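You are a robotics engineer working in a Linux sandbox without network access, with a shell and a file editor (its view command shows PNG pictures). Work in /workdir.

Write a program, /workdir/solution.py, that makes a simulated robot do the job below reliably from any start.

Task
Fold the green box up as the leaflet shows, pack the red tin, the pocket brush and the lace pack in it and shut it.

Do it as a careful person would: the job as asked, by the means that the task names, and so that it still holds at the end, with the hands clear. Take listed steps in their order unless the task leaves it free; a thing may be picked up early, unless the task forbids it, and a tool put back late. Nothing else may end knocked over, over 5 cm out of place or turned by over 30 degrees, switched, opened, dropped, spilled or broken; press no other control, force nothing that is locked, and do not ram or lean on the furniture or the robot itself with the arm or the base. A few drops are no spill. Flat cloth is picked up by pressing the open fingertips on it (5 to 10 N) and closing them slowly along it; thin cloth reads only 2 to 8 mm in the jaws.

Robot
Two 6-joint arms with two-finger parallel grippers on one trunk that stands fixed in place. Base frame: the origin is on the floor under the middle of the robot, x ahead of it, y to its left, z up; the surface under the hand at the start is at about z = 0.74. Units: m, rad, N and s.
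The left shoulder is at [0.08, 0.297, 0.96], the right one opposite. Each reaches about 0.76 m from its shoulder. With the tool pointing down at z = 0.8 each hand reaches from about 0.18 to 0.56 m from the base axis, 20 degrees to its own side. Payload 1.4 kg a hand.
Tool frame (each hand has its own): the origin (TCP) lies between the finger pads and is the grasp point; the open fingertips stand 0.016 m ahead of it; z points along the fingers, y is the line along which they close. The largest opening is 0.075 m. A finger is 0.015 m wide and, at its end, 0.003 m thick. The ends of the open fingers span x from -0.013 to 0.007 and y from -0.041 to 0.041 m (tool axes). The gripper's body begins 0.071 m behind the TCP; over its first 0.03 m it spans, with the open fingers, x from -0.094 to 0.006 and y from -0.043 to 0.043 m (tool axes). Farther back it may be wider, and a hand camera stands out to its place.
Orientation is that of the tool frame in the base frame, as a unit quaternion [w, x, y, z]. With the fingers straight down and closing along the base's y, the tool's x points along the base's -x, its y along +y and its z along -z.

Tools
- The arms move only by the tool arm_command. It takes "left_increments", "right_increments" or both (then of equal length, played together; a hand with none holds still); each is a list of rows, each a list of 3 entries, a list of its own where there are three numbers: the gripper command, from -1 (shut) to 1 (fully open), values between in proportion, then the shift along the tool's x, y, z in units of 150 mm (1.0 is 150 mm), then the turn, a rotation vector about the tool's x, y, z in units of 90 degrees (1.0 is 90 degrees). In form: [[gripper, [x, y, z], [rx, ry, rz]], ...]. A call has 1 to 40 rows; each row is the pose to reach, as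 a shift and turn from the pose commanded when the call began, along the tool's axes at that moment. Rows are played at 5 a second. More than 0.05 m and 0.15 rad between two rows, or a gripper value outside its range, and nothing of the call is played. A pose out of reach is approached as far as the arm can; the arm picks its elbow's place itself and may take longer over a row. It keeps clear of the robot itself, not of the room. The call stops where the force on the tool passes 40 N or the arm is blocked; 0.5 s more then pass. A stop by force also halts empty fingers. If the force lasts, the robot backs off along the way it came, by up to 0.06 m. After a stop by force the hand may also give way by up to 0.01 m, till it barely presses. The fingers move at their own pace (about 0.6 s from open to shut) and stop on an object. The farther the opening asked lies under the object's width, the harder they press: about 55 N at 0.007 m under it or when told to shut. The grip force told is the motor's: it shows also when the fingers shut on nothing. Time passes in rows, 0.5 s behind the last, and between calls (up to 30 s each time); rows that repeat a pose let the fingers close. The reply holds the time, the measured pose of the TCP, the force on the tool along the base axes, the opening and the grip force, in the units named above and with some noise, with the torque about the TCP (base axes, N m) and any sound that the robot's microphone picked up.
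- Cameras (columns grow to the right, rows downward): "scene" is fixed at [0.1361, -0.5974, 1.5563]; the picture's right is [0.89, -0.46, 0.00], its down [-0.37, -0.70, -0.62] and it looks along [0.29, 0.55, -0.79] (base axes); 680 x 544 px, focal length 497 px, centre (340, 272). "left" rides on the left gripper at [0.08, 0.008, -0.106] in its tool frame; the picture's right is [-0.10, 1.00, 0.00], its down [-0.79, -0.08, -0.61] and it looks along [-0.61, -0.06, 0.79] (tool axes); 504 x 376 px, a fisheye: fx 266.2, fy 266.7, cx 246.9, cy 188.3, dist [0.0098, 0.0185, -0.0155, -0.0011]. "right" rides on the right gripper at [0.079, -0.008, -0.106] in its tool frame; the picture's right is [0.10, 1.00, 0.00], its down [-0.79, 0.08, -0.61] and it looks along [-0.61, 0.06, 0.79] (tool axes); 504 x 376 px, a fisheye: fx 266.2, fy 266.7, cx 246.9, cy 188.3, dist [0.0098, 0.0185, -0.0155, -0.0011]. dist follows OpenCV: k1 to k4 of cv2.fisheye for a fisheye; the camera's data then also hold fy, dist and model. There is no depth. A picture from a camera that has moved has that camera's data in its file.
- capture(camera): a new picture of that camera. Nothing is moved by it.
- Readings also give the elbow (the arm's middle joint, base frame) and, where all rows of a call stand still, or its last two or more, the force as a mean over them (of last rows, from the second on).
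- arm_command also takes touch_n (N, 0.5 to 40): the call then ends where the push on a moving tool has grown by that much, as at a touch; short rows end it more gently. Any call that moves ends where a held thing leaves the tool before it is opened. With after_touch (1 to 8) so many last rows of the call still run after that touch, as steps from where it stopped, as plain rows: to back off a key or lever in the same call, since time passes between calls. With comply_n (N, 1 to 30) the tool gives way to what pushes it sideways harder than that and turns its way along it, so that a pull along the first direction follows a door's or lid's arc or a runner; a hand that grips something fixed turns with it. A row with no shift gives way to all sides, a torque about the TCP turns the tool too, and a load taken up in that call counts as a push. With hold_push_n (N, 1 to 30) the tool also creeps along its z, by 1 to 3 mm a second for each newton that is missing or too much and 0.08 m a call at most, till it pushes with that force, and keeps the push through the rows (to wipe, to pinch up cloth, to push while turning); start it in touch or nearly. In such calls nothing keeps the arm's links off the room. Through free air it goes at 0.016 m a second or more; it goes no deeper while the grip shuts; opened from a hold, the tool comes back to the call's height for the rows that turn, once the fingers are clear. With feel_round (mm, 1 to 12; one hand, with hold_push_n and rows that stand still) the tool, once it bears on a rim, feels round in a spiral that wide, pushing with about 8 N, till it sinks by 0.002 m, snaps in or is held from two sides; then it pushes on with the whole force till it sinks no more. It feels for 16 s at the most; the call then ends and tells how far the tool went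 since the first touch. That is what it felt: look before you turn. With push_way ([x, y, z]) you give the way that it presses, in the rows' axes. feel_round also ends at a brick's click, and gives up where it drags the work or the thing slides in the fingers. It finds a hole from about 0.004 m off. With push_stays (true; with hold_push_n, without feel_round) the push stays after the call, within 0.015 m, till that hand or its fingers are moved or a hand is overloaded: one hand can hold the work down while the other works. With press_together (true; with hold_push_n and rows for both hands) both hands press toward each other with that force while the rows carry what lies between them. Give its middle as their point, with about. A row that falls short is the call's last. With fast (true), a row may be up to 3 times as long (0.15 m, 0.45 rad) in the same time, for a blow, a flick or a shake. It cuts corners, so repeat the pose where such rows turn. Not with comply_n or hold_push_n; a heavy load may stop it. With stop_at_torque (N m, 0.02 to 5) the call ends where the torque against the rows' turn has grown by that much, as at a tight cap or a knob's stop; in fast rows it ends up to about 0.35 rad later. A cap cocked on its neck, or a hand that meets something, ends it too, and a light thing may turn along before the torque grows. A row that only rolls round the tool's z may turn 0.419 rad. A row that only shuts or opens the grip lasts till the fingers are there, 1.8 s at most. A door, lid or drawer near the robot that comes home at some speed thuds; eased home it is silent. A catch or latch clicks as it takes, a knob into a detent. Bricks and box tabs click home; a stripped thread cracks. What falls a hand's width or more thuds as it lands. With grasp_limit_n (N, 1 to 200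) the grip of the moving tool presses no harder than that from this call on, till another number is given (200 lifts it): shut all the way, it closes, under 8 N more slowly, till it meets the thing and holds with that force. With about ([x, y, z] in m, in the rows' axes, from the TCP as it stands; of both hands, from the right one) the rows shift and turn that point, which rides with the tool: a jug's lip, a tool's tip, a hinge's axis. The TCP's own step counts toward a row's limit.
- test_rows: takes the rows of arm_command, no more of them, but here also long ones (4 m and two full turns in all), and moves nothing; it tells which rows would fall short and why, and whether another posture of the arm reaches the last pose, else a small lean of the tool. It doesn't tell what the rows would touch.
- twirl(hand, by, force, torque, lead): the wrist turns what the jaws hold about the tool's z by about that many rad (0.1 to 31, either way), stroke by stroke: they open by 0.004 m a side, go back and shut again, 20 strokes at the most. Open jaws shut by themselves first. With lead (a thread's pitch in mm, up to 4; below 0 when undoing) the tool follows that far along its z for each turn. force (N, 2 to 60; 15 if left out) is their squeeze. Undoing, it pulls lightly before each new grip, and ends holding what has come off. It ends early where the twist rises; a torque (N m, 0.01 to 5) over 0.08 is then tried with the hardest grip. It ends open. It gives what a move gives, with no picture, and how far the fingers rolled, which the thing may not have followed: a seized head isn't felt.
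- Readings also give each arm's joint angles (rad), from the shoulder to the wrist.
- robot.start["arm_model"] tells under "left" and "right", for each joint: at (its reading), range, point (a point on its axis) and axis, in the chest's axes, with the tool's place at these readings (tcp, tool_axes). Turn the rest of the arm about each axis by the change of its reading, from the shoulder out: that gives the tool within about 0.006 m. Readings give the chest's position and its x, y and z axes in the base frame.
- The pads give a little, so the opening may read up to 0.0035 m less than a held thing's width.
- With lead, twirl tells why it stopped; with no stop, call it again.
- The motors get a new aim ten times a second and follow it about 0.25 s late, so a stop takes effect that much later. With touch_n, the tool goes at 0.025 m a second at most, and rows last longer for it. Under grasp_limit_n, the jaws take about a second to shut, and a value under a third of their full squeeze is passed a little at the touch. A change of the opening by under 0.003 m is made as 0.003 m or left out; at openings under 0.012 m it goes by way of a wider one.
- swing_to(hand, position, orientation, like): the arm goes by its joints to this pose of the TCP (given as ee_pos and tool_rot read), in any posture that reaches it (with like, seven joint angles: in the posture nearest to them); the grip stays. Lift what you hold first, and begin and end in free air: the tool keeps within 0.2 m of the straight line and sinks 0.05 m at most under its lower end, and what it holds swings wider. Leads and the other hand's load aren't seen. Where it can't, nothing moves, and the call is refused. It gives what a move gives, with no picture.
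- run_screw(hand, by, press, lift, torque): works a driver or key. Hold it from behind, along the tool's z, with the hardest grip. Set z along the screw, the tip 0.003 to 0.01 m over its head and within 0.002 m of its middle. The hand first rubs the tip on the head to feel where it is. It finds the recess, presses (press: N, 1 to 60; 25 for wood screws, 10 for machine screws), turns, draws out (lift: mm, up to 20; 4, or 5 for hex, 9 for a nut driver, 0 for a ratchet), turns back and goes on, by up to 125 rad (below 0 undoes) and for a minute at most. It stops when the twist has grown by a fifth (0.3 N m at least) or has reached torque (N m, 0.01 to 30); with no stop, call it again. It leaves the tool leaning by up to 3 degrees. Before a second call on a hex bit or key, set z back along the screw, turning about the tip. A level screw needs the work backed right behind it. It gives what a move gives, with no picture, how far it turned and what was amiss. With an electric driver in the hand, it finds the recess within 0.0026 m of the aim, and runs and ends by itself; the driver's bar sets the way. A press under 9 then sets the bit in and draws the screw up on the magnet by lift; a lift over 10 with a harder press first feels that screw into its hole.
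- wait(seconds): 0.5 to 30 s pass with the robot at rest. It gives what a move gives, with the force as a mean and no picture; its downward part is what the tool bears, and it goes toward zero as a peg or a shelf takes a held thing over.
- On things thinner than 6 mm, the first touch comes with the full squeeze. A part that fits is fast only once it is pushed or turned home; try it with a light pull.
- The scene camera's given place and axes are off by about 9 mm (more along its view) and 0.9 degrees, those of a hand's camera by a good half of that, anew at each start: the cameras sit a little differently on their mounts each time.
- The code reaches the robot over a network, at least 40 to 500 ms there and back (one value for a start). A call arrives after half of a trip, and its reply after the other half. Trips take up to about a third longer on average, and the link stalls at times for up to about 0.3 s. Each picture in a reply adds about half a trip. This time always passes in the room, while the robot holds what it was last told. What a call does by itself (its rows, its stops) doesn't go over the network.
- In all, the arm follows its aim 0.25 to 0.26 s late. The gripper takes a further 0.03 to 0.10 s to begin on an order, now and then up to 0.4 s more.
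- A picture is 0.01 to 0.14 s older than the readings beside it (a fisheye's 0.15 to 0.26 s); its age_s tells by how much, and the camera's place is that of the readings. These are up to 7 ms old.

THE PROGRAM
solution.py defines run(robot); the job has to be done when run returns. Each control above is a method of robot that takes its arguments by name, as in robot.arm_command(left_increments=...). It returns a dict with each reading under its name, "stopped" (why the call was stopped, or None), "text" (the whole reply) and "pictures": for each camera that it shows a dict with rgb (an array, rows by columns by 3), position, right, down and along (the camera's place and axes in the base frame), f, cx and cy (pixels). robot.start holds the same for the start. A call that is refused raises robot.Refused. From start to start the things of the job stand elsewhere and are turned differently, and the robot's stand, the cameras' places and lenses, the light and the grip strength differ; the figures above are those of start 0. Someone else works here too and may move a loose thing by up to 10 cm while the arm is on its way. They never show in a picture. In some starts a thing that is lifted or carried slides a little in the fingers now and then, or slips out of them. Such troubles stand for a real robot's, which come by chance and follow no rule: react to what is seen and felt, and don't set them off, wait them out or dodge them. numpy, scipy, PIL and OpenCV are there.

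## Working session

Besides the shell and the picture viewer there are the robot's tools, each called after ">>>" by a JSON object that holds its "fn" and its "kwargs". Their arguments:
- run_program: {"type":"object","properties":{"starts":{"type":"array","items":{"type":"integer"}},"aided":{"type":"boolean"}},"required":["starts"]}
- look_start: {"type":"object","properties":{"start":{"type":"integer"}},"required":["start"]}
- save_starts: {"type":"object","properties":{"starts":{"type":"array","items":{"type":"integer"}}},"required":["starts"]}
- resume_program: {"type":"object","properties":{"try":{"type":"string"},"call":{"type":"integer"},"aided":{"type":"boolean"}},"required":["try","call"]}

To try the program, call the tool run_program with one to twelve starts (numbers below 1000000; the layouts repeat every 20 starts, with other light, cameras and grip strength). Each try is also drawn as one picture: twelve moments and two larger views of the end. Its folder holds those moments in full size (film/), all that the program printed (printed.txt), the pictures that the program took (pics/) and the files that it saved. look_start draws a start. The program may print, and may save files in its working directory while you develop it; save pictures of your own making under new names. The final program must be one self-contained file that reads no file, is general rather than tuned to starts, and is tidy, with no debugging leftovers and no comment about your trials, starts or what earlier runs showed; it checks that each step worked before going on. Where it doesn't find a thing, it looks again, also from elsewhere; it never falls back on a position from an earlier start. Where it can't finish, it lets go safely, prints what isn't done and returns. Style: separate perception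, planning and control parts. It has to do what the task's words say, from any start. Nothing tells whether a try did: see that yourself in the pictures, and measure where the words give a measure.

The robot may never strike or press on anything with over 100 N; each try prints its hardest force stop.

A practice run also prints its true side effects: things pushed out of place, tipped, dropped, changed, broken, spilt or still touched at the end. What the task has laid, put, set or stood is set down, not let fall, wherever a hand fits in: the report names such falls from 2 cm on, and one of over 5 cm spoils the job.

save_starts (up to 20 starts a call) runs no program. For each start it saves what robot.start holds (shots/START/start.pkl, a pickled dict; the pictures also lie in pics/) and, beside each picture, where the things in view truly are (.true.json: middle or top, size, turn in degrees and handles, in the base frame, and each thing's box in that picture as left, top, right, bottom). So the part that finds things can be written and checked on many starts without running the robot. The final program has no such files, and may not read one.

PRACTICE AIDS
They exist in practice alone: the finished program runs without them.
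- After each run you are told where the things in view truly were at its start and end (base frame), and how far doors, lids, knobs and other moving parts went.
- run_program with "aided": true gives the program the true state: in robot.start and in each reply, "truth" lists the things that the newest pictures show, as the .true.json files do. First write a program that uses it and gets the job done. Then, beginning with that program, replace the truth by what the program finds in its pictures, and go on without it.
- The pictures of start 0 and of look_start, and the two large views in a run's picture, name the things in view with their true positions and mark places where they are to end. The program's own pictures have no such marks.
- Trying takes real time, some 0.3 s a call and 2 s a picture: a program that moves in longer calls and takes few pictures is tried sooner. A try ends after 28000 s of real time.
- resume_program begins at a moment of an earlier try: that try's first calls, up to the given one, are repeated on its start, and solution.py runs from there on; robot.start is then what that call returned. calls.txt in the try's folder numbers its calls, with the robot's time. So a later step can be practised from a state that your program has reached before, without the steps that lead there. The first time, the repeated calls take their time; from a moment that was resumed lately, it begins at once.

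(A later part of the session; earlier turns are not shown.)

```bash
cd /workdir && cat src/i_job.py
```

```text
# =============================================================================
# The job
# =============================================================================

# Where the box is best worked on (x, y, yaw) with its lid to the right; turned or mirrored if the lid lies to the left.
WALL_STATION, FRONT_STATION, LID_STATION = (0.378, -0.215, 195), (0.37, -0.08, 170), (0.39, -0.10, 178)
PARKED = {"left": Pose((0.22, 0.46, 0.99), turn(UP, 40) @ DOWN), "right": Pose((0.17, -0.53, 0.99), turn(UP, -55) @ DOWN)}
GOODS_SPOTS = [np.array([x, y, TABLE_Z]) for x, y in ((0.5, 0.25), (0.33, 0.35), (0.35, 0.1), (0.6, 0.05), (0.45, -0.4))]
BOX_SPOTS = [np.array([x, y, TABLE_Z]) for x, y in ((0.42, -0.4), (0.45, -0.15), (0.42, 0.15))]
SPRUNG_LID = {"back": 50, "lid": 42}  # where a lid that was nearly shut springs back to
COMFORT = 0.5  # a plan worth less than this is a reason to slide the box to a better place
SLANT_SHORTFALL = 17 * MM  # a slanted hand comes down short of an item by this times the sine of its slant


class Job:
    def __init__(self, robot):
        self.arms = Arms(robot)
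        self.cameras, self.planner = Cameras(self.arms), Planner(self.arms)
        self.station, self.board, self.locked, self.doubted, self.slips = WALL_STATION, None, [], Pose(), 0

    @property
    def box(self):
        return self.planner.box

    # ----- moving about

    def go(self, hand, way, margin=0.015):
        for _ in range(3):
            if not self.arms.travel(hand, self.planner.transit(hand, way, margin)):
                return
        raise Failure("the %s hand's way is blocked" % hand)

    def park(self, *hands):
        for hand in hands:
            if np.linalg.norm(self.arms.pose(hand).p - PARKED[hand].p) > 0.04:
                self.go(hand, Way(PARKED[hand], MAX_GAP))

    def look_from(self, hand, target, bearing, **stance):
        way = self.planner.viewpoint(hand, target, bearing, **stance)
        if way is None:
            return []
        self.park(other(hand))
        return [] if self.arms.travel(hand, self.planner.transit(hand, way, 0.028)) else [self.cameras.look(hand)]

    def look_at(self, spot, aside=0.0):
        hand = nearer_hand(spot)
        return self.look_from(hand, spot, bearing_of(spot - ARM_BASE[hand]) + aside)

    # ----- finding things

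    def survey(self):
        """Finds the blank, calibrates both arms and the scene camera on it, and maps what stands near."""
        first = [self.cameras.view(name, picture) for name, picture in self.arms.robot.start["pictures"].items()]
        self.planner.set_box(search_blank(first) or Box(Pose()))
        if not any(self.measure_blank(earlier) for earlier in (first, [], [])):
            raise Failure("the flat box cannot be made out")
        self.check_board()

    def find_blank(self, scene, earlier):
        """A coarse pose of the blank from the scene picture, or if need be from the hands' pictures too."""
        blank = search_blank([scene]) or search_blank([scene] + earlier)
        return blank or search_blank([scene] + [view for spot in BOX_SPOTS for view in self.look_at(spot)])

    def measure_blank(self, earlier):
        """One round of the survey. Returns False if the blank was not seen well or did not lie still."""
        self.park(*HANDS)
        self.cameras.scene = None
        scene = self.cameras.look("scene")
        blank = self.find_blank(scene, earlier)
        if blank is None:
            return False
        self.planner.set_box(blank)
        self.map_table(earlier + [scene])
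        views = [view for hand in HANDS for view in self.circle(hand)]
        self.cameras.learn_tints(views + [scene])
        calibrated = calibrate(views, blank)
        if calibrated is None:
            return False
        self.arms.recalibrate(calibrated[0])
        self.planner.set_box(calibrated[1])
        self.cameras.scene = Fit([scene], self.box, 1e-5, reaches=(24, 16, 10, 6, 4, 3)).views[0].pose
        for view in views + [scene]:
            self.cameras.place(view)
        self.map_table([scene] + views)
        self.park(*HANDS)
        before, after = (Fit([view], self.box, 0.01) for view in (scene, self.cameras.look("scene")))
        return after.matched > 0.75 * before.matched and after.box.pose.apart(before.box.pose) < 3 * MM

    def circle(self, hand):
        """Pictures of the blank in many postures of one arm."""
        spots = sorted((self.box.at(0, y, 0) for y in (-110, 0, 130, 220)), key=lambda spot: np.linalg.norm(spot - ARM_BASE[hand]))
        views = []
        for k, (roll, lean, pitch, distance) in enumerate(((-80, -15, 0, 0.27), (-70, 12, 15, 0.22), (0, 20, 20, 0.3),
                                                           (5, -15, 0, 0.23), (75, -20, 10, 0.3), (80, 15, 0, 0.24))):
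            for spot in spots[k % 3::-1]:
                seen = self.look_from(hand, spot, bearing_of(spot - ARM_BASE[hand]) + roll, lean=lean, pitch=pitch, distance=distance)
                views += seen
                if seen:
                    break
        return views

    def map_table(self, views):
        self.map_board(views)
        leaflet = find_leaflet(views)
        if leaflet:
            self.planner.slabs["leaflet"] = Slab(leaflet @ Pose((0.045, 0, LEAFLET[1] / 2 - 0.03)), (0.1, *(LEAFLET + [0.02, 0.08])))

    def map_board(self, views):
        board = find_board(views)
        if board:
            self.board = board
            self.planner.slabs["board"] = Slab(board.shifted(-UP * BOARD[2] / 2), BOARD + [0, BOARD_LABEL, 0])
            self.planner.slabs["goods"] = Slab(board.shifted(UP * 0.011), (0.095, 0.25, 0.022))
        return board

    def check_board(self):
        """Takes a near look at the goods' board, searching the table for it if need be."""
        for spot in ([self.board.p] if self.board else []) + GOODS_SPOTS:
            views = self.look_at(spot, -25)
            if self.map_board(views):
                self.map_board(views + self.look_at(self.board.p, 25))
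                return
        raise Failure("the goods are nowhere to be seen")

    def observe(self, hand, worked, *outcomes):
        """Looks at the box from two sides, and from more if need be, until its model fits the pictures.

        If it may have been moved or its lid may have sprung up, a first look is taken before the hand moves.
        """
        guesses, views, fit = [*outcomes, self.box], [], None
        sprung = [self.box.folded(SPRUNG_LID)] if worked[0] == "lid" else []
        if sprung or not outcomes:
            glances = [self.cameras.look(eye) for eye in (hand, "scene")]
            guesses.insert(0, track(glances, guesses + sprung, worked, self.locked).box)
        self.planner.set_box(*guesses)
        ahead = wrap(2 * self.box.pose.yaw()) / 2
        nearer = math.copysign(70, wrap(self.arms.pose(hand).yaw() + 180 - ahead))
        for eye, aside in itertools.product((hand, other(hand)), (nearer, -nearer, 0)):
            along = self.box.pose.inverse()(self.box.crease(worked[0]).p)[1] / MM
            seen = self.look_from(eye, self.box.at(0, 0.85 * along, 20) + turn(UP, ahead)[:, 0] * 0.035, ahead + aside)
            views += seen + ([self.cameras.look("scene")] if seen and not views else [])
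            if seen and len(views) > 2:
                fit = track(views, guesses + sprung, worked, self.locked)
                if fit.sound and (fit.doubt.get(worked[0], 0) < 2 and max(fit.doubt.values(), default=0) < 6 or len(views) > 4):
                    break
                self.planner.set_box(fit.box, *guesses)
        if not fit or not fit.sound:
            raise Failure("the box cannot be made out")
        self.planner.set_box(fit.box)

    def drift(self, hand):
        """The small shift from the model to the box as a hand sees it from close by, or None if it has been moved."""
        loose = {name: 1.5 for name in HINGES if abs(self.box.angles[name]) > 8}
        fit = Fit([self.cameras.look(hand)], self.box, 0.004, loose, (12, 8, 5, 3))
        shift, tool = fit.box.pose @ self.box.pose.inverse(), self.arms.pose(hand)
        if fit.matched > 0.45 * fit.expected - 3 and tool.apart(shift @ tool, 0.05) < 7.5 * MM:
            return shift
        checked, self.doubted = self.doubted.apart(self.box.pose) < 5 * MM, self.box.pose
        return Pose() if checked else None

    def find(self, name):
        """Looks for an item, first where it should be, and notes all the goods in sight."""
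        slabs = self.planner.slabs
        spots = [slabs[name].pose.p if name in slabs else self.board.p, *np.linspace(self.box.pose.p, self.board.p, 3)]
        for aside, spot in [*itertools.product((0, 70, -70), spots), *itertools.product((0,), GOODS_SPOTS)]:
            for view in self.look_at(spot, aside):
                found = {each: find_item(view, each, spot, self.box, self.board) for each in GOODS}
                slabs.update({each: Slab(pose, GOODS[each]) for each, pose in found.items() if pose})
                if found[name]:
                    return
        raise Failure("the %s is nowhere to be seen" % name)

    def item_drift(self, hand, name):
        """The shift from an item's model to the item as a hand sees it from close by, or None if it is gone."""
        model = self.planner.slabs[name].pose
        seen = find_item(self.cameras.look(hand), name, model.p, self.box, self.board)
        if seen is None:
            return None
        shortfall = self.arms.pose(hand).R[:, 2] * [1, 1, 0] * SLANT_SHORTFALL
        seen = Pose(seen.p + shortfall, turn(UP, wrap(2 * (seen.yaw() - model.yaw())) / 2) @ model.R)
        self.planner.slabs[name] = Slab(seen, GOODS[name])
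        return seen @ model.inverse() if seen.apart(model, 0.04) < 25 * MM else None

    # ----- doing one step

    def approach(self, hand, strokes, margin=0.015):
        """Takes a hand to where some strokes begin and fits them to the box as seen from there; None if it is gone."""
        self.go(hand, strokes[0].ways[0], margin)
        shift = self.drift(hand)
        return shift and [stroke.moved(shift) for stroke in strokes]

    def perform(self, plan):
        """Carries out a plan. Returns False if the box was no longer where the plan has it."""
        hand, helper = plan.hand, other(plan.hand)
        self.park(hand if plan.pin else helper)
        pin = self.approach(helper, plan.pin) if plan.pin else []
        if pin is None:
            return False
        pinned = pin and plan.option.pins.during.stop or len(plan.strokes)
        slipped = bool(self.arms.play(helper, pin[:2])) and self.arms.pose(helper).apart(pin[1].ways[-1].pose, 0) > 5 * MM
        self.slips += slipped
        strokes = None if slipped else self.approach(hand, plan.strokes)
        stopped = strokes and self.arms.play(hand, strokes[:pinned])
        self.arms.play(helper, pin[2:])
        if stopped or strokes and self.arms.play(hand, strokes[pinned:]):
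            self.arms.let_go(hand)
        return bool(strokes)

    def attempt(self, plan, worked, outcome):
        """Carries out a plan and looks at what came of it."""
        performed = self.perform(plan)
        self.observe(plan.hand, worked, *[outcome] * performed)
        return performed

    def slide(self, goal):
        """Slides the box to a pose by one of its standing sides, in stages if need be."""
        for _ in range(5):
            if goal.apart(self.box.pose) < 0.014:
                return
            stages = [self.box.pose.towards(goal, share) for share in (1.0, 0.6, 0.35, 0.2)]
            plans = ((stage, self.planner.plan(drag_action(self.box, stage), least)) for least in (0.5, 0.2) for stage in stages)
            stage, plan = next((found for found in plans if found[1]), (None, None))
            if plan is None:
                return
            self.attempt(plan, SIDES, Box(stage, self.box.angles))

    def station_pose(self):
        x, y, yaw = self.station
        if self.box.pose.R[0, 0] > 0:
            y, yaw = (y, yaw - 180) if self.station == WALL_STATION else (-y, 180 - yaw)
        return Pose.planar(x, y, TABLE_Z, yaw)

    def move_to(self, station):
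        self.station = station
        self.slide(next(self.planner.places(self.station_pose()), self.box.pose))

    def prepare(self, make, avoid=()):
        """Plans an action, first sliding the box to a better place for it if that is needed and possible."""
        def fresh():
            action = make(self.box)
            for index in avoid:
                action.options[index % len(action.options)].penalty += 0.3
            return action

        for _ in range(2):
            action = fresh()
            plan = self.planner.plan(action, 0.05)
            best, goal = plan.worth + 0.1 if plan else -np.inf, None
            if best >= COMFORT + 0.1 or not handles(self.box):
                break
            for pose in itertools.islice(self.planner.places(self.station_pose()), 500):
                there = self.planner.plan(action, max(best, 0.2), pose, enough=0.85)
                if there and there.worth > best:
                    best, goal = there.worth, pose
                if best >= COMFORT + 0.2:
                    break
            if goal is None:
                break
            self.slide(goal)
        else:
            plan = self.planner.plan(fresh(), 0.05)
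        if plan is None:
            raise Failure("neither hand can reach to %s" % action.name)
        return plan

    def work(self, what, done, make, hinges, tries=7):
        """Repeats an action, differently if it did not help, until it has had its effect."""
        failed = {}
        for _ in range(tries):
            if done():
                return
            before = self.box.angles[hinges[0]]
            plan = self.prepare(make, failed.get(make(self.box).name, ()))
            if self.attempt(plan, hinges, self.box.folded(plan.outcome)) and self.box.angles[hinges[0]] < before + 4:
                failed.setdefault(plan.action.name, []).append(plan.action.options.index(plan.option))
        if not done():
            raise Failure("%s: it stands at %.0f degrees" % (what, self.box.angles[hinges[0]]))

    def crease(self, name, least):
        self.work("folding the " + title(name), lambda: self.box.angles[name] >= least,
                  lambda box: crease_action(box, name), family(name), 10)

    # ----- the steps

    def raise_sides(self):
        def ease(name):
            plan = self.planner.plan(crease_action(self.box, name))
            return plan.worth if plan else -1

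        first, second = sorted(SIDES, key=ease, reverse=True)
        self.crease(first, 56)
        self.move_to(WALL_STATION)
        self.crease(second, 86)
        self.crease(first, 86)

    def turn_in(self, ears, least):
        for name in ears:
            self.work("turning in the " + title(name), lambda: self.box.angles[name] >= least,
                      lambda box: ear_action(box, name), [name, PANELS[name].parent])

    def turn_ears(self):
        self.turn_in(BACK_EARS + FRONT_EARS, 83)
        self.turn_in(FRONT_EARS, 79)

    def roll_front(self):
        self.crease("inner", 14)
        self.station, self.arms.clicks = FRONT_STATION, 0
        for force in (21, 26, 30, 30):
            self.work("rolling the front wall over", lambda: self.box.angles["front"] >= HOOKED, roll_action, FRONT)
            seated = self.attempt(self.prepare(lambda box: seat_action(box, force)), FRONT, self.box)
            if seated and self.box.angles["front"] >= HOOKED:
                if self.arms.clicks >= 2:
                    break
                self.attempt(self.prepare(roll_action), FRONT, self.box)
        if self.box.angles["front"] < HOOKED:
            raise Failure("the front wall does not stay up")
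        if self.arms.clicks < 2:
            print("The front wall's tabs were not heard to click home.")
        self.locked = FRONT + SIDES
        self.planner.set_box(self.box.folded(dict.fromkeys(self.locked, 90)))

    def crease_lid(self):
        self.move_to(LID_STATION)
        self.crease("flap", 62)
        for name in WINGS:
            self.crease(name, 88)

    def raise_back(self):
        self.turn_in(BACK_EARS, 79)
        self.work("lifting the lid", lambda: self.box.angles["back"] >= 11, lift_action, LID[:3] + BACK_EARS)
        self.work("raising the back wall", lambda: self.box.angles["back"] >= 30, raise_action, LID[:3] + BACK_EARS)

    def pack(self):
        self.check_board()
        del self.planner.slabs["goods"]
        for name in GOODS:
            with contextlib.suppress(Failure):
                self.pack_item(name)
        for name in GOODS:
            if name not in self.planner.slabs or not self.packed(name):
                self.pack_item(name)

    def packed(self, name, slack=0.0):
        """Whether an item lies in the box, clear of where the wings and the flap go in."""
        pose, half = self.box.pose.inverse() @ self.planner.slabs[name].pose, GOODS[name][:2] / 2
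        extent = half if name == "red tin" else abs(pose.R[:2, :2]) @ half
        return np.all(abs(pose.p[:2] - [0, 5 * MM]) + extent < np.array([83, 72]) * MM + slack)

    def make_way(self, name):
        """Slides the box to where an item can be both taken and put into it. Returns whether there is such a place."""
        for pose in itertools.islice(self.planner.places(self.station_pose()), 0, 1200, 8):
            if plan_transfer(self.planner.with_box(Box(pose, self.box.angles)), name, 0.25)[1]:
                self.slide(pose)
                return True
        return False

    def pack_item(self, name):
        self.find(name)
        for _ in range(8):
            if self.packed(name):
                return
            worth, taking, grip = plan_transfer(self.planner, name, -0.3)
            if taking is None and self.packed(name, 15 * MM):
                return
            raking = worth < 0.15 and self.planner.plan(rake_action(self.planner.slabs, name), 0.05)
            if worth < 0.15 and not raking:
                if self.make_way(name):
                    continue
                raking = self.planner.plan(rake_action(self.planner.slabs, name, 20 * MM), 0.05)
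            if not raking and not taking:
                raise Failure("the %s is out of reach" % name)
            self.transfer(name, raking or taking, None if raking else grip)
        if not self.packed(name):
            raise Failure("the %s does not get into the box" % name)

    def transfer(self, name, taking, grip):
        """Takes an item into the box, or without a grip only rakes it nearer, and looks where it then lies."""
        hand = taking.hand
        self.park(other(hand))
        self.go(hand, taking.strokes[0].ways[0])
        shift = self.item_drift(hand, name)
        if shift:
            if self.planner.rate(hand, taking.strokes, taking.action.touched, shift=shift) < 0:
                return
            stopped = self.arms.play(hand, [stroke.moved(shift) for stroke in taking.strokes])
            if stopped or grip and not self.set_down(hand, name, grip):
                self.arms.let_go(hand)
        self.find(name)

    def set_down(self, hand, name, grip):
        """Sets a held item down in the box, or else back where it lay. Returns False if it is lost or the hand stopped."""
        origin = self.planner.slabs.pop(name).pose
        for _ in range(3):
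            setting = self.arms.holding(hand) and self.planner.plan(put_action(self.box, name, hand, grip), -0.2)
            strokes = setting and self.approach(hand, setting.strokes, 0.04)
            if strokes or not setting:
                break
            self.observe(hand, LID[:3])
        if not self.arms.holding(hand):
            return False
        if not strokes:
            strokes = put(origin @ grip.inverse(), GOODS[name][1])
            self.go(hand, strokes[0].ways[0], 0.04)
        self.planner.slabs[name] = Slab(strokes[1].ways[0].pose @ grip, GOODS[name])
        return not self.arms.play(hand, strokes)

    def shut(self):
        for name in GOODS:
            self.planner.slabs.pop(name, None)
        self.slips = 0
        self.work("shutting the lid", lambda: self.box.angles["lid"] + self.box.angles["back"] > 174,
                  lambda box: shut_action(box, self.slips), ["lid", "back", "flap"])


def run(robot):
    job = Job(robot)
    steps = [("finding the box", job.survey), ("sides up", job.raise_sides), ("ears in", job.turn_ears),
             ("front wall", job.roll_front), ("flap and wings", job.crease_lid), ("back wall", job.raise_back),
             ("packing", job.pack), ("shutting", job.shut)]
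    for count, (_, step) in enumerate(steps):
        try:
            step()
        except (Failure, robot.Refused) as trouble:
            print("Stopped: %s. Not done: %s." % (trouble, ", ".join(name for name, _ in steps[count:])))
            break
    for hand in HANDS:
        try:
            job.park(hand)
        except (Failure, robot.Refused) as trouble:
            print("The %s hand could not be taken back: %s." % (hand, trouble))
```

```bash
cd /workdir && cat src/d_vision.py
```

```text
# =============================================================================
# Perception
# =============================================================================

FINGERTIP_MARKS = np.array([[6.4, -39, 16], [6.4, 39, 16]]) * MM


class View:
    """One picture with its lens and the best known pose of its camera."""

    def __init__(self, picture, name, tint=None):
        self.name, self.rgb = name, np.asarray(picture["rgb"])
        u, _, vt = np.linalg.svd(np.column_stack([picture["right"], picture["down"], picture["along"]]))
        self.given = self.pose = Pose(picture["position"], u @ vt)
        self.focal = np.array([picture["f"], picture.get("fy", picture["f"])], float)
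        self.centre = np.array([picture["cx"], picture["cy"]], float)
        self.lens = np.array(picture["dist"], float) if picture.get("model") == "fisheye" else None
        self.doubt = (0.02, 0.08)
        self.read = None
        self.blocked = np.zeros(self.rgb.shape[:2], np.float32)
        self.balance(self.table_tint() if tint is None else tint)

    def balance(self, tint):
        """Takes a colour cast out of the picture."""
        self.tint, self.colour = tint, (self.rgb / tint).astype(np.float32)
        r, g, b = self.colour.transpose(2, 0, 1)
        self.green = cv2.GaussianBlur(np.minimum(g - r, 2 * (g - b)) / (g + r + 14), (0, 0), 0.7)
        self.bright = cv2.GaussianBlur(np.ascontiguousarray(g), (0, 0), 0.6)

    def table_tint(self):
        """The colour in which the grey table shows."""
        pixels = self.project(grid((0.27, 0.6), (-0.55, 0.3), 0.01, TABLE_Z))
        colours = sample(self.rgb.astype(np.float32), pixels[self.shows(pixels)]) + 1
        tints = colours / colours[:, 1:2]
        tints = tints[(colours[:, 1] > 60) & (tints[:, 0] > 0.86) & (tints[:, 2] > 0.72)]
        return np.median(tints, axis=0) if len(tints) > 30 else np.ones(3)

    def stretch(self, angle):
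        a2 = angle * angle
        return 1 + a2 * (self.lens[0] + a2 * (self.lens[1] + a2 * (self.lens[2] + a2 * self.lens[3])))

    def project(self, points, pose=None):
        pose = pose or self.pose
        q = (np.asarray(points, float) - pose.p) @ pose.R
        if self.lens is None:
            return q[..., :2] / np.maximum(q[..., 2:], 1e-3) * self.focal + self.centre
        r = np.linalg.norm(q[..., :2], axis=-1) + 1e-12
        angle = np.minimum(np.arctan2(r, q[..., 2]), 1.5)
        return q[..., :2] * (angle * self.stretch(angle) / r)[..., None] * self.focal + self.centre

    def rays(self, pixels):
        m = (np.asarray(pixels, float) - self.centre) / self.focal
        r = np.linalg.norm(m, axis=-1) + 1e-12
        angle = np.arctan(r) if self.lens is None else np.minimum(r, 1.5)
        for _ in range(0 if self.lens is None else 5):
            angle = np.minimum(r / self.stretch(angle), 1.5)
        return np.concatenate([m * (np.sin(angle) / r)[..., None], np.cos(angle)[..., None]], -1) @ self.pose.R.T

    def block(self, centres, radii, own=False):
        """Marks the parts of the picture that some balls hide."""
        if own:
            kept = np.r_[:FINGER_COUNT + 15]
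            centres, radii = centres[kept], radii[kept] + np.where(kept < FINGER_COUNT, 2 * MM, 5 * MM)
        ring = np.radians(np.arange(0, 360, 30))
        ring = np.outer(np.cos(ring), self.pose.R[:, 0]) + np.outer(np.sin(ring), self.pose.R[:, 1])
        rims = self.project(centres[:, None] + ring * radii[:, None, None]).astype(np.int32)
        ahead = (centres - self.pose.p) @ self.pose.R[:, 2] > radii
        half = FINGER_COUNT // 2
        groups = [np.r_[:half], np.r_[half:2 * half], np.r_[2 * half:2 * half + 12]]
        groups += [np.r_[k - 1, k] for k in range(2 * half + 13, len(centres)) if k != 2 * half + 18]
        for group in groups:
            if ahead[group].any():
                cv2.fillConvexPoly(self.blocked, cv2.convexHull(rims[group[ahead[group]]].reshape(-1, 2)), 1.0)

    def block_slab(self, slab):
        corners = slab.pose(np.array(list(itertools.product((-1, 1), (-1, 1), (0.5, 1)))) * slab.half)
        cv2.fillConvexPoly(self.blocked, cv2.convexHull(np.clip(self.project(corners), -1e4, 1e4).astype(np.int32)), 1.0)

    def shows(self, pixels, border=4):
        height, width = self.blocked.shape
        inside = np.all((pixels > border) & (pixels < np.array([width, height]) - 1 - border), -1)
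        if self.lens is not None:
            inside &= np.linalg.norm((pixels - self.centre) / self.focal, axis=-1) < 1.06
        return inside & (sample(self.blocked, pixels) < 0.5)


def grid(xs, ys, step, z):
    x, y = np.meshgrid(np.arange(*xs, step), np.arange(*ys, step), indexing="ij")
    return np.stack([x, y, np.full(x.shape, z)], -1)


def sample(image, pixels):
    flat = np.asarray(pixels, np.float32).reshape(-1, 2)
    if not len(flat):
        return np.zeros(pixels.shape[:-1] + image.shape[2:], image.dtype)
    grid = np.resize(flat, (-(-len(flat) // 1024), 1024, 2))
    values = cv2.remap(image, grid[..., 0], grid[..., 1], cv2.INTER_LINEAR, borderMode=cv2.BORDER_REPLICATE)
    return values.reshape((-1,) + image.shape[2:])[:len(flat)].reshape(pixels.shape[:-1] + image.shape[2:])


def find_fingertips(views):
    """Pixels of the two open fingertips, from pictures of one hand over changing backgrounds."""
    bright = np.percentile([view.bright for view in views], 85, axis=0).astype(np.float32)
    tips = []
    for u, v in np.round(views[0].project(views[0].read(FINGERTIP_MARKS), views[0].given)).astype(int):
        window = cv2.resize(bright[v - 35:v + 45, u - 45:u + 45], None, fx=4, fy=4, interpolation=cv2.INTER_CUBIC)
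        dark = window < 0.55 * np.percentile(window, 5) + 0.45 * np.median(window[:80])
        _, labels, stats, _ = cv2.connectedComponentsWithStats(dark.astype(np.uint8))
        finger = labels == 1 + stats[1:, cv2.CC_STAT_AREA].argmax()
        top = np.flatnonzero(finger.sum(1) >= 8)[0]
        tips.append([(np.flatnonzero(finger[top + 8]).mean() + 0.5) / 4 - 45.5 + u, top / 4 - 35.5 + v])
    return np.array(tips)


class Outline:
    """Points on the box's edges in one view, matched to what the picture shows.

    Against the room an edge is a step from green to something else; against the box a cut edge is a brown line.
    """

    def __init__(self, view, box, reach):
        frames, parts = box.frames(), []
        for k, (name, frame) in enumerate(frames.items()):
            xyz, out = EDGES[name]
            eye = frame.inverse()(view.pose.p)
            facing, side = np.sum((eye - xyz) * out, 1) / np.sum((eye - xyz) ** 2, 1), UP * np.sign(eye[2])
            rim = xyz + np.outer(np.where((facing > 0) & (out @ frame.R[2] < 0.5), -0.5 * MM, 1.5 * MM), side)
            parts.append((np.full(len(xyz), k), rim, xyz, frame(rim), frame(xyz), CUT[name] * facing * CARD * view.focal[0],
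                          (out + np.outer(np.where(facing > 0, -0.1, 0.1), side)) @ frame.R.T,
                          out[:, [1, 0, 2]] * [-1, 1, 0] @ frame.R.T))
        panel, rim, middle, rims, middles, cut_width, outward, along = map(np.concatenate, zip(*parts))
        pixels = view.project(rims)
        tangent = view.project(rims + along * MM) - pixels
        normal = tangent[:, ::-1] * [1, -1] / (np.linalg.norm(tangent, axis=1)[:, None] + 1e-9)
        normal *= np.where(np.sum(normal * (view.project(rims + outward * MM) - pixels), 1) < 0, -1, 1)[:, None]

        def depth(chosen, aside):
            return cast(frames, view.pose.p, view.rays(pixels[chosen] + normal[chosen] * aside))[0]

        steps = np.flatnonzero(view.shows(pixels))
        lines = steps[(cut_width[steps] > 1.2) & (middles[steps, 2] > TABLE_Z + 9 * MM)]
        for aside in (1.5, 4.0, 7.0):
            steps = steps[np.isinf(depth(steps, aside)) & view.shows(pixels[steps] + normal[steps] * aside)]
        lines = np.setdiff1d(lines, steps)
        steps = steps[abs(depth(steps, -4.0) - np.linalg.norm(rims[steps] - view.pose.p, axis=1)) < 0.025]
        pixels[lines] = view.project(middles[lines])
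        for aside in (-4.0, 0.0, 4.0):
            behind = depth(lines, aside) - np.linalg.norm(middles[lines] - view.pose.p, axis=1)
            lines = lines[np.isfinite(behind) & (behind > (-8 if aside else -0.8) * MM)]
        kept = np.r_[steps, lines]
        found, shift = np.hstack([self.find_steps(view, pixels[steps], normal[steps], reach),
                                  self.find_lines(view, pixels[lines], normal[lines], reach)])
        found = found > 0
        self.view, self.expected, self.panel = view, len(kept), panel[kept[found]]
        self.local, self.normal = np.vstack([rim[steps], middle[lines]])[found], normal[kept[found]]
        self.target = pixels[kept[found]] + self.normal * shift[found, None]

    @staticmethod
    def find_steps(view, pixels, normal, reach):
        """The step from green to anything else that lies nearest along each normal."""
        steps = np.arange(-reach - 3, reach + 3.1, 0.5)
        green, rows = sample(view.green, pixels[:, None] + normal[:, None] * steps[:, None]), np.arange(len(pixels))
        drop = np.where((green[:, :-6] > 0.12) & (green[:, 6:] < 0.1), green[:, :-6] - green[:, 6:], 0)
        drop *= np.exp(-0.5 * (steps[3:-3] / reach) ** 2)
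        best = drop.argmax(1)
        window = best[:, None] + np.arange(6)
        weight = np.maximum(green[:, :-1] - green[:, 1:], 0)[rows[:, None], window] ** 2 + 1e-12
        shift = np.sum(weight * (steps[window] + 0.25), 1) / weight.sum(1) + 0.4
        edge = pixels + normal * shift[:, None]
        contrast = np.log((sample(view.bright, edge + normal * 3.5) + 7) / (sample(view.bright, edge - normal * 3) + 7))
        return (drop[rows, best] > 0.08) & (contrast > -0.55) & view.shows(edge + normal * 2), shift + 0.55 * contrast

    @staticmethod
    def find_lines(view, pixels, normal, reach):
        """The thin line between green faces that lies nearest along each normal."""
        steps = np.arange(-reach - 4, reach + 4.1, 0.5)
        green, rows = sample(view.green, pixels[:, None] + normal[:, None] * steps[:, None]), np.arange(len(pixels))
        flanks = np.minimum(np.minimum(green[:, :-16], green[:, 16:]), 0.17)
        dip = np.where(flanks > 0.07, flanks - green[:, 8:-8], 0) * np.exp(-0.5 * (steps[8:-8] / reach) ** 2)
        best = dip.argmax(1)
        window = best[:, None] + np.arange(3, 14)
        weight = np.maximum(flanks[rows, best, None] - green[rows[:, None], window], 0) ** 2 + 1e-12
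        return dip[rows, best] > 0.05, np.sum(weight * steps[window], 1) / weight.sum(1)

    def linearise(self, box, free):
        """Pixel errors and their slopes by the box's pose, the free hinges and the camera's pose."""
        frames, view = box.frames(), self.view
        R = np.array([frame.R for frame in frames.values()])[self.panel]
        points = np.einsum("nij,nj->ni", R, self.local) + np.array([frame.p for frame in frames.values()])[self.panel]
        pixels = view.project(points)
        slope = np.column_stack([np.sum((view.project(points + step) - pixels) * self.normal, 1) / 1e-5
                                 for step in np.eye(3) * 1e-5])
        by_box = [slope, np.cross(points - box.pose.p, slope)]
        for name in free:
            moved = np.array([name in hinges_above(other) for other in frames])[self.panel]
            frame, panel = frames[name], PANELS[name]
            by_box.append((np.cross(points - frame(panel.pivot), slope) @ frame.R @ panel.axis * moved)[:, None])
        by_camera = -np.hstack([slope, np.cross(points - view.pose.p, slope)])
        return np.sum((pixels - self.target) * self.normal, 1), np.hstack(by_box), by_camera


class Fit:
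    """Adjusts a box (and, a little, the cameras) until its outline lies on the edges in the views."""

    def __init__(self, views, box, slide, hinges=None, reaches=(16, 10, 6, 4, 3), tip=1e-4):
        hinges = hinges or {}
        self.views, self.free = [copy.copy(view) for view in views], list(hinges)
        spread = np.r_[slide, slide, tip / 10, tip, tip, slide * 8, np.radians(list(hinges.values())),
                       np.repeat([view.doubt for view in views], 3)]
        own = 6 + len(hinges)
        x = np.zeros(len(spread))

        def apply():
            self.box = Box(box.pose.nudged(x[:6]), box.angles | {
                name: box.angles[name] + math.degrees(change) for name, change in zip(hinges, x[6:own])})
            for k, view in enumerate(self.views):
                view.pose = views[k].pose.nudged(x[own + 6 * k:own + 6 * k + 6])

        apply()
        for reach in reaches:
            self.outlines = [Outline(view, self.box, reach) for view in self.views]
            noise = max(reach / 5, 0.5)
            for _ in range(3):
                self.information, gradient, self.errors = np.diag(spread ** -2.0), x / spread ** 2, []
                for k, outline in enumerate(self.outlines):
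                    error, by_box, by_camera = outline.linearise(self.box, self.free)
                    slopes = np.zeros((len(error), len(x)))
                    slopes[:, :own], slopes[:, own + 6 * k:own + 6 * k + 6] = by_box, by_camera
                    weighted = slopes.T / (2 * noise * (1 + (error / noise) ** 2)) ** 2
                    self.information += weighted @ slopes
                    gradient += weighted @ error
                    self.errors.append(error)
                x = x - np.linalg.solve(self.information, gradient)
                apply()
        self.covariance = np.linalg.inv(self.information)
        self.doubt = dict(zip(hinges, np.degrees(np.sqrt(np.diag(self.covariance)[6:own]))))
        self.matched = sum(np.sum(abs(error) < 1.5) for error in self.errors)
        self.expected = sum(outline.expected for outline in self.outlines)
        self.sound = self.matched > max(0.58 * self.expected, 80)


def search_box(views, box):
    """The box at the coarse pose, within a hand's breadth of its own, at which it covers the green in the pictures."""
    frames, pose = box.frames(), box.pose
    within, without = (np.vstack([frame(EDGES[name][0][::3] + EDGES[name][1][::3] * out) for name, frame in frames.items()])
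                       for out in (-7 * MM, 9 * MM))
    shifts = grid((-0.14, 0.141), (-0.14, 0.141), 0.01, 0).reshape(-1, 1, 3)
    best = (-np.inf, pose)
    for yaw in range(-42, 43, 6):
        turned, scores = Pose.hinge(pose.p, UP * math.radians(yaw)), 0
        for view in views:
            free = without[np.isinf(cast(frames, view.pose.p, without - view.pose.p)[0])]
            for points, weight in ((within, 1), (free, -1.5)):
                scores += weight * votes([view], turned(points) + shifts, lambda view: (view.green > 0.1) - 0.5).sum(1)
        best = max(best, (scores.max(), (turned @ pose).shifted(shifts[scores.argmax(), 0])), key=lambda found: found[0])
    return Box(best[1], box.angles)


class Shading:
    """Counts the pixels of a view that speak against a state of the box. Card is green, and dark where it stands."""

    def __init__(self, view, box):
        height, width = view.green.shape
        pixels = grid((0, width), (0, height), 4 if view.name in HANDS else 3, 0)[..., :2].reshape(-1, 2).astype(float)
        pixels = pixels[view.shows(pixels)]
        rays = view.rays(pixels)
        aside = box.pose.inverse()(view.pose.p + rays * ((TABLE_Z + 0.03 - view.pose.p[2]) / np.minimum(rays[:, 2:], -1e-3)))
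        near = (np.all(abs(aside[:, :2] - [0, 0.07]) < [0.19, 0.31], 1)
                | (np.linalg.norm(np.cross(box.at(0, 80, 70) - view.pose.p, rays), axis=1) < 0.19))
        self.origin, self.rays = view.pose.p, rays[near]
        green, bright = sample(view.green, pixels[near]) > 0.1, sample(view.bright, pixels[near])
        bright = bright / np.percentile(bright[green], 85) if green.any() else bright
        foreign = ~green * np.clip(bright, 0.1, 1)
        self.costs = green * 1.0, foreign + green * (bright > 0.75) * 0.7, foreign

    def cast(self, frames):
        return cast(frames, self.origin, self.rays)

    def cost(self, frames, rest=(np.inf, 0)):
        """`rest` is what was cast for the other panels."""
        depth, upness = self.cast(frames)
        upness = np.where(depth < rest[0], upness, rest[1])
        room, steep, level = self.costs
        share = np.clip((upness - 0.1) / 0.2, 0, 1)
        return np.where(np.isinf(np.minimum(depth, rest[0])), room, steep + share * (level - steep)).sum()


def search_hinge(shadings, box, name):
    """The angle of a hinge that suits the pictures best, and by how much it beats the present one."""
    moved = family(name)
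    rests = [shading.cast({key: frame for key, frame in box.frames().items() if key not in moved}) for shading in shadings]
    angles, costs = [box.angles[name], *range(-48 if "ear" in title(name) else 0, 101, 8)], []
    for angle in angles:
        frames = {key: frame for key, frame in box.folded({name: angle}).frames().items() if key in moved}
        costs.append(sum(shading.cost(frames, rest) for shading, rest in zip(shadings, rests)))
    return angles[np.argmin(costs)], costs[0] - min(costs)


def track(views, guesses, worked, fixed):
    """The best fit of the box after some hinges were worked on, starting from guesses and searching where they fail."""
    def fit(box, reaches=(16, 10, 6, 4, 3)):
        loose = {name: 3 for name in HINGES if abs(box.angles[name]) > 8} | dict.fromkeys(worked, 12)
        return Fit(views, box, 0.008, {name: loose[name] for name in loose if name not in fixed}, reaches)

    def better(*rivals):
        serious = [found for found in rivals if found.matched >= 0.6 * max(rival.matched for rival in rivals)]
        return min(serious, key=lambda found: sum(shading.cost(found.box.frames()) for shading in shadings)
                   - found.matched - 15 * (found is rivals[0]))

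    fits = [fit(guess) for guess in guesses]
    if not any(found.sound for found in fits):
        fits += [fit(search_box(views, guess)) for guess in guesses]
    shadings = [Shading(view, max(fits, key=lambda found: found.matched).box) for view in views]
    best = better(*fits)
    for name in HINGES:
        angle, gain = (0, 0) if name in fixed else search_hinge(shadings, best.box, name)
        if gain > (20 if name in worked else 60) and abs(angle - best.box.angles[name]) > 10:
            best = better(best, fit(best.box.folded({name: angle}), (10, 6, 4, 3)))
    return best


def calibrate(views, blank):
    """Both arms' errors and the blank's pose, from hand pictures of the flat blank; None if too few of them show it."""
    sights, marks = [], []
    for view in views:
        fit = Fit([view], blank, 1e-5, reaches=(40, 30, 24, 16, 10, 6, 4, 3))
        if fit.matched >= 50 and fit.matched > 0.45 * fit.expected:
            noise = fit.covariance[6:, 6:] + np.diag([0.5 * MM] * 3 + [0.002] * 3) ** 2
            sights.append((view, Posture(view.name, view.read), blank.pose.inverse() @ fit.views[0].pose,
                           np.linalg.cholesky(np.linalg.inv(noise)).T))
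    for hand in HANDS:
        own = [view for view in views if view.name == hand]
        if sum(sight[0].name == hand for sight in sights) < 3:
            return None
        marks.append((own[0], find_fingertips(own)))

    def unpack(x):
        return ({hand: Calibration(hand, Calibration.MEAN + x[16 * k:16 * k + 16] * Calibration.SPREAD)
                 for k, hand in enumerate(HANDS)},
                blank.pose.nudged(np.r_[x[32:34] * 0.03, x[34] * MM, 0, 0, x[35] * 0.1]))

    def residuals(x):
        arms, pose = unpack(x)
        out = [x]
        for view, posture, seen, weight in sights:
            arm = arms[view.name]
            camera = arm.true(view.read, posture) @ arm.mount(view.read.inverse() @ view.given)
            out.append(weight @ camera.minus(pose @ seen))
        for view, tips in marks:
            mount = arms[view.name].mount(view.read.inverse() @ view.given)
            out.append((view.project(FINGERTIP_MARKS, mount) - tips).ravel() / 0.5)
        return np.concatenate(out)

    solution = least_squares(residuals, np.zeros(36), max_nfev=6)
    solution = least_squares(residuals, solution.x, loss="soft_l1", f_scale=2.0, max_nfev=6)
    arms, pose = unpack(solution.x)
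    return arms, Box(pose)


def match_shape(ground, evidence, inside, yaws):
    """The place and yaw at which a shape covers the most evidence on a grid, and its mean evidence there."""
    cell, spectrum = ground[1, 0, 0] - ground[0, 0, 0], np.fft.rfft2(evidence)
    offsets = np.stack(np.meshgrid(*[np.fft.fftfreq(size, 1 / (size * cell)) for size in evidence.shape], indexing="ij"), -1)
    best = (-np.inf, None)
    for yaw in yaws:
        shape = inside(offsets @ turn(UP, yaw)[:2, :2])
        score = np.fft.irfft2(spectrum * np.conj(np.fft.rfft2(shape)), evidence.shape) / np.sum(shape > 0)
        if score.max() > best[0]:
            best = (score.max(), Pose.planar(*ground[np.unravel_index(score.argmax(), score.shape)], yaw))
    return best


def votes(views, ground, judge):
    """What the views that show each point of a grid say about it, added up."""
    total = np.zeros(ground.shape[:-1])
    for view in views:
        pixels = view.project(ground)
        seen = view.shows(pixels) & ((ground - view.pose.p) @ view.pose.R[:, 2] > 0.05)
        total += seen * sample(judge(view).astype(np.float32), pixels)
    return total


def search_blank(views):
    """A coarse pose of the flat blank, or None."""
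    def inside(points):
        near, shape = np.linalg.norm(points, axis=-1) < 0.37, np.zeros(points.shape[:-1])
        shape[near] = np.min([panel.beyond(points[near]) for panel in PANELS.values()], 0) < 2 * MM
        return shape

    ground = grid((-0.36, 1.175), (-0.84, 0.695), 0.006, TABLE_Z)
    evidence = votes(views, ground, lambda view: np.where(view.green > 0.12, 1.0, np.where(view.bright > 70, -0.6, -0.05)))
    score, pose = match_shape(ground, evidence, inside, range(0, 360, 4))
    return Box(pose) if score > 0.5 else None


def find_board(views):
    """The pose of the top of the wooden board on which the goods lie, or None."""
    def coloured(view):
        red, blue = view.colour[..., 0], view.colour[..., 2]
        return np.where((abs(red - blue) > 0.13 * (red + blue + 20)) & (view.green < 0.05), 1.0, -0.7)

    ground = grid((0.0, 1.023), (-0.42, 0.603), 0.004, TABLE_Z + BOARD[2])
    score, pose = match_shape(ground, np.clip(votes(views, ground, coloured), -1, 1),
                              lambda points: np.all(abs(points) < BOARD[:2] / 2 - [0, BOARD_LABEL / 2], -1), range(0, 180, 3))
    return pose if score > 0.35 else None


def likeness(view, name, on_wood):
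    """How well each pixel's colour suits an item, from 0 to 1."""
    red, green, blue = view.colour.transpose(2, 0, 1)
    ruddy, warm = (red - green) / (red + green + 10), (red - blue) / (red + blue + 10)
    grade = {"red tin": (ruddy - 0.17) / 0.08 * (ruddy > 0.62 * warm),
             "pocket brush": (warm - (0.21 if on_wood else 0.1)) / 0.14 * (ruddy < 0.58 * warm) * (ruddy > 0.2 * warm),
             "lace pack": (-warm - 0.06) / 0.1 * (blue > 1.15 * green)}[name]
    return np.clip(grade, 0, 1) * (view.colour.max(2) > 14)


def find_item(view, name, near, box, board):
    """The pose of an item that lies within a quarter metre of a point, or None."""
    half = GOODS[name] / 2

    def shape(points):
        beyond = np.linalg.norm(points, axis=-1) - half[0] if name == "red tin" else (abs(points) - half[:2]).max(-1)
        return np.clip(-beyond / (5 * MM), -0.7, 1) * (beyond < 12 * MM)

    top = grid(near[0] + np.array([-0.256, 0.255]), near[1] + np.array([-0.256, 0.255]), 2 * MM, TABLE_Z + 2 * half[2])
    off_board = (abs(board.inverse()(top)) - BOARD / 2)[..., :2].max(-1)
    top[..., 2] += BOARD[2] * (off_board < 5 * MM)
    rays = (top - view.pose.p).reshape(-1, 3)
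    lengths = np.linalg.norm(rays, axis=1)
    clear = (cast(box.frames(), view.pose.p, rays)[0] > 1) & ((rays[:, 2] < -0.5 * lengths) | (lengths < 0.26))
    seen = clear.reshape(top.shape[:2]) & view.shows(view.project(top))
    levels = np.array([top, top - UP * 1.2 * half[2]])
    layers = np.where(off_board < 0.05, votes([view], levels, lambda view: likeness(view, name, True)),
                      votes([view], levels, lambda view: likeness(view, name, False)))
    evidence = np.where(seen, 0.5 * layers[0] + 0.5 * layers.min(0), 0.25)
    score, pose = match_shape(top, evidence, shape, [0] if name == "red tin" else range(0, 180, 4))
    return pose.shifted(-UP * half[2]) if score > 0.28 else None


def find_leaflet(views):
    """The middle of the leaflet's foot (x into the sheet, z up along it), found by its rows of green figures; or None."""
    columns = (152, 55, -43, -146)
    figures = [(y, z) for y in columns for z in (140, 227)] + [(105, 55), (-93, 46)]
    gaps = [(y, z) for y in (103, 5, -93) for z in (165, 255)] + [(y, 50) for y in (175, 25, -30, -160)]
    step, across = 6 * MM, np.arange(-110, 111)
    heights = sorted({z for _, z in figures + gaps})
    sheet = np.array([[(0, y * step, z * MM) for y in across] for z in heights])
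    planes = [Pose.planar(x, -0.15, TABLE_Z, yaw) @ Pose(R=turn((0, 1, 0), LEAFLET_LEAN))
              for x in np.arange(0.45, 0.85, 0.008) for yaw in range(-36, 37, 4)]
    evidence = votes(views, np.array([plane(sheet) for plane in planes]), lambda view: np.where(view.green > 0.04, 1.0, -1.0))

    def mean(spots):
        return np.mean([np.roll(evidence[:, heights.index(z)], -round(y * MM / step), 1) for y, z in spots], 0)

    scores = (mean(figures) - mean(gaps))[:, 35:-35]
    plane, shift = np.unravel_index(scores.argmax(), scores.shape)
    return planes[plane] @ Pose((0, across[35 + shift] * step, 0)) if scores.max() > 2.0 else None
```

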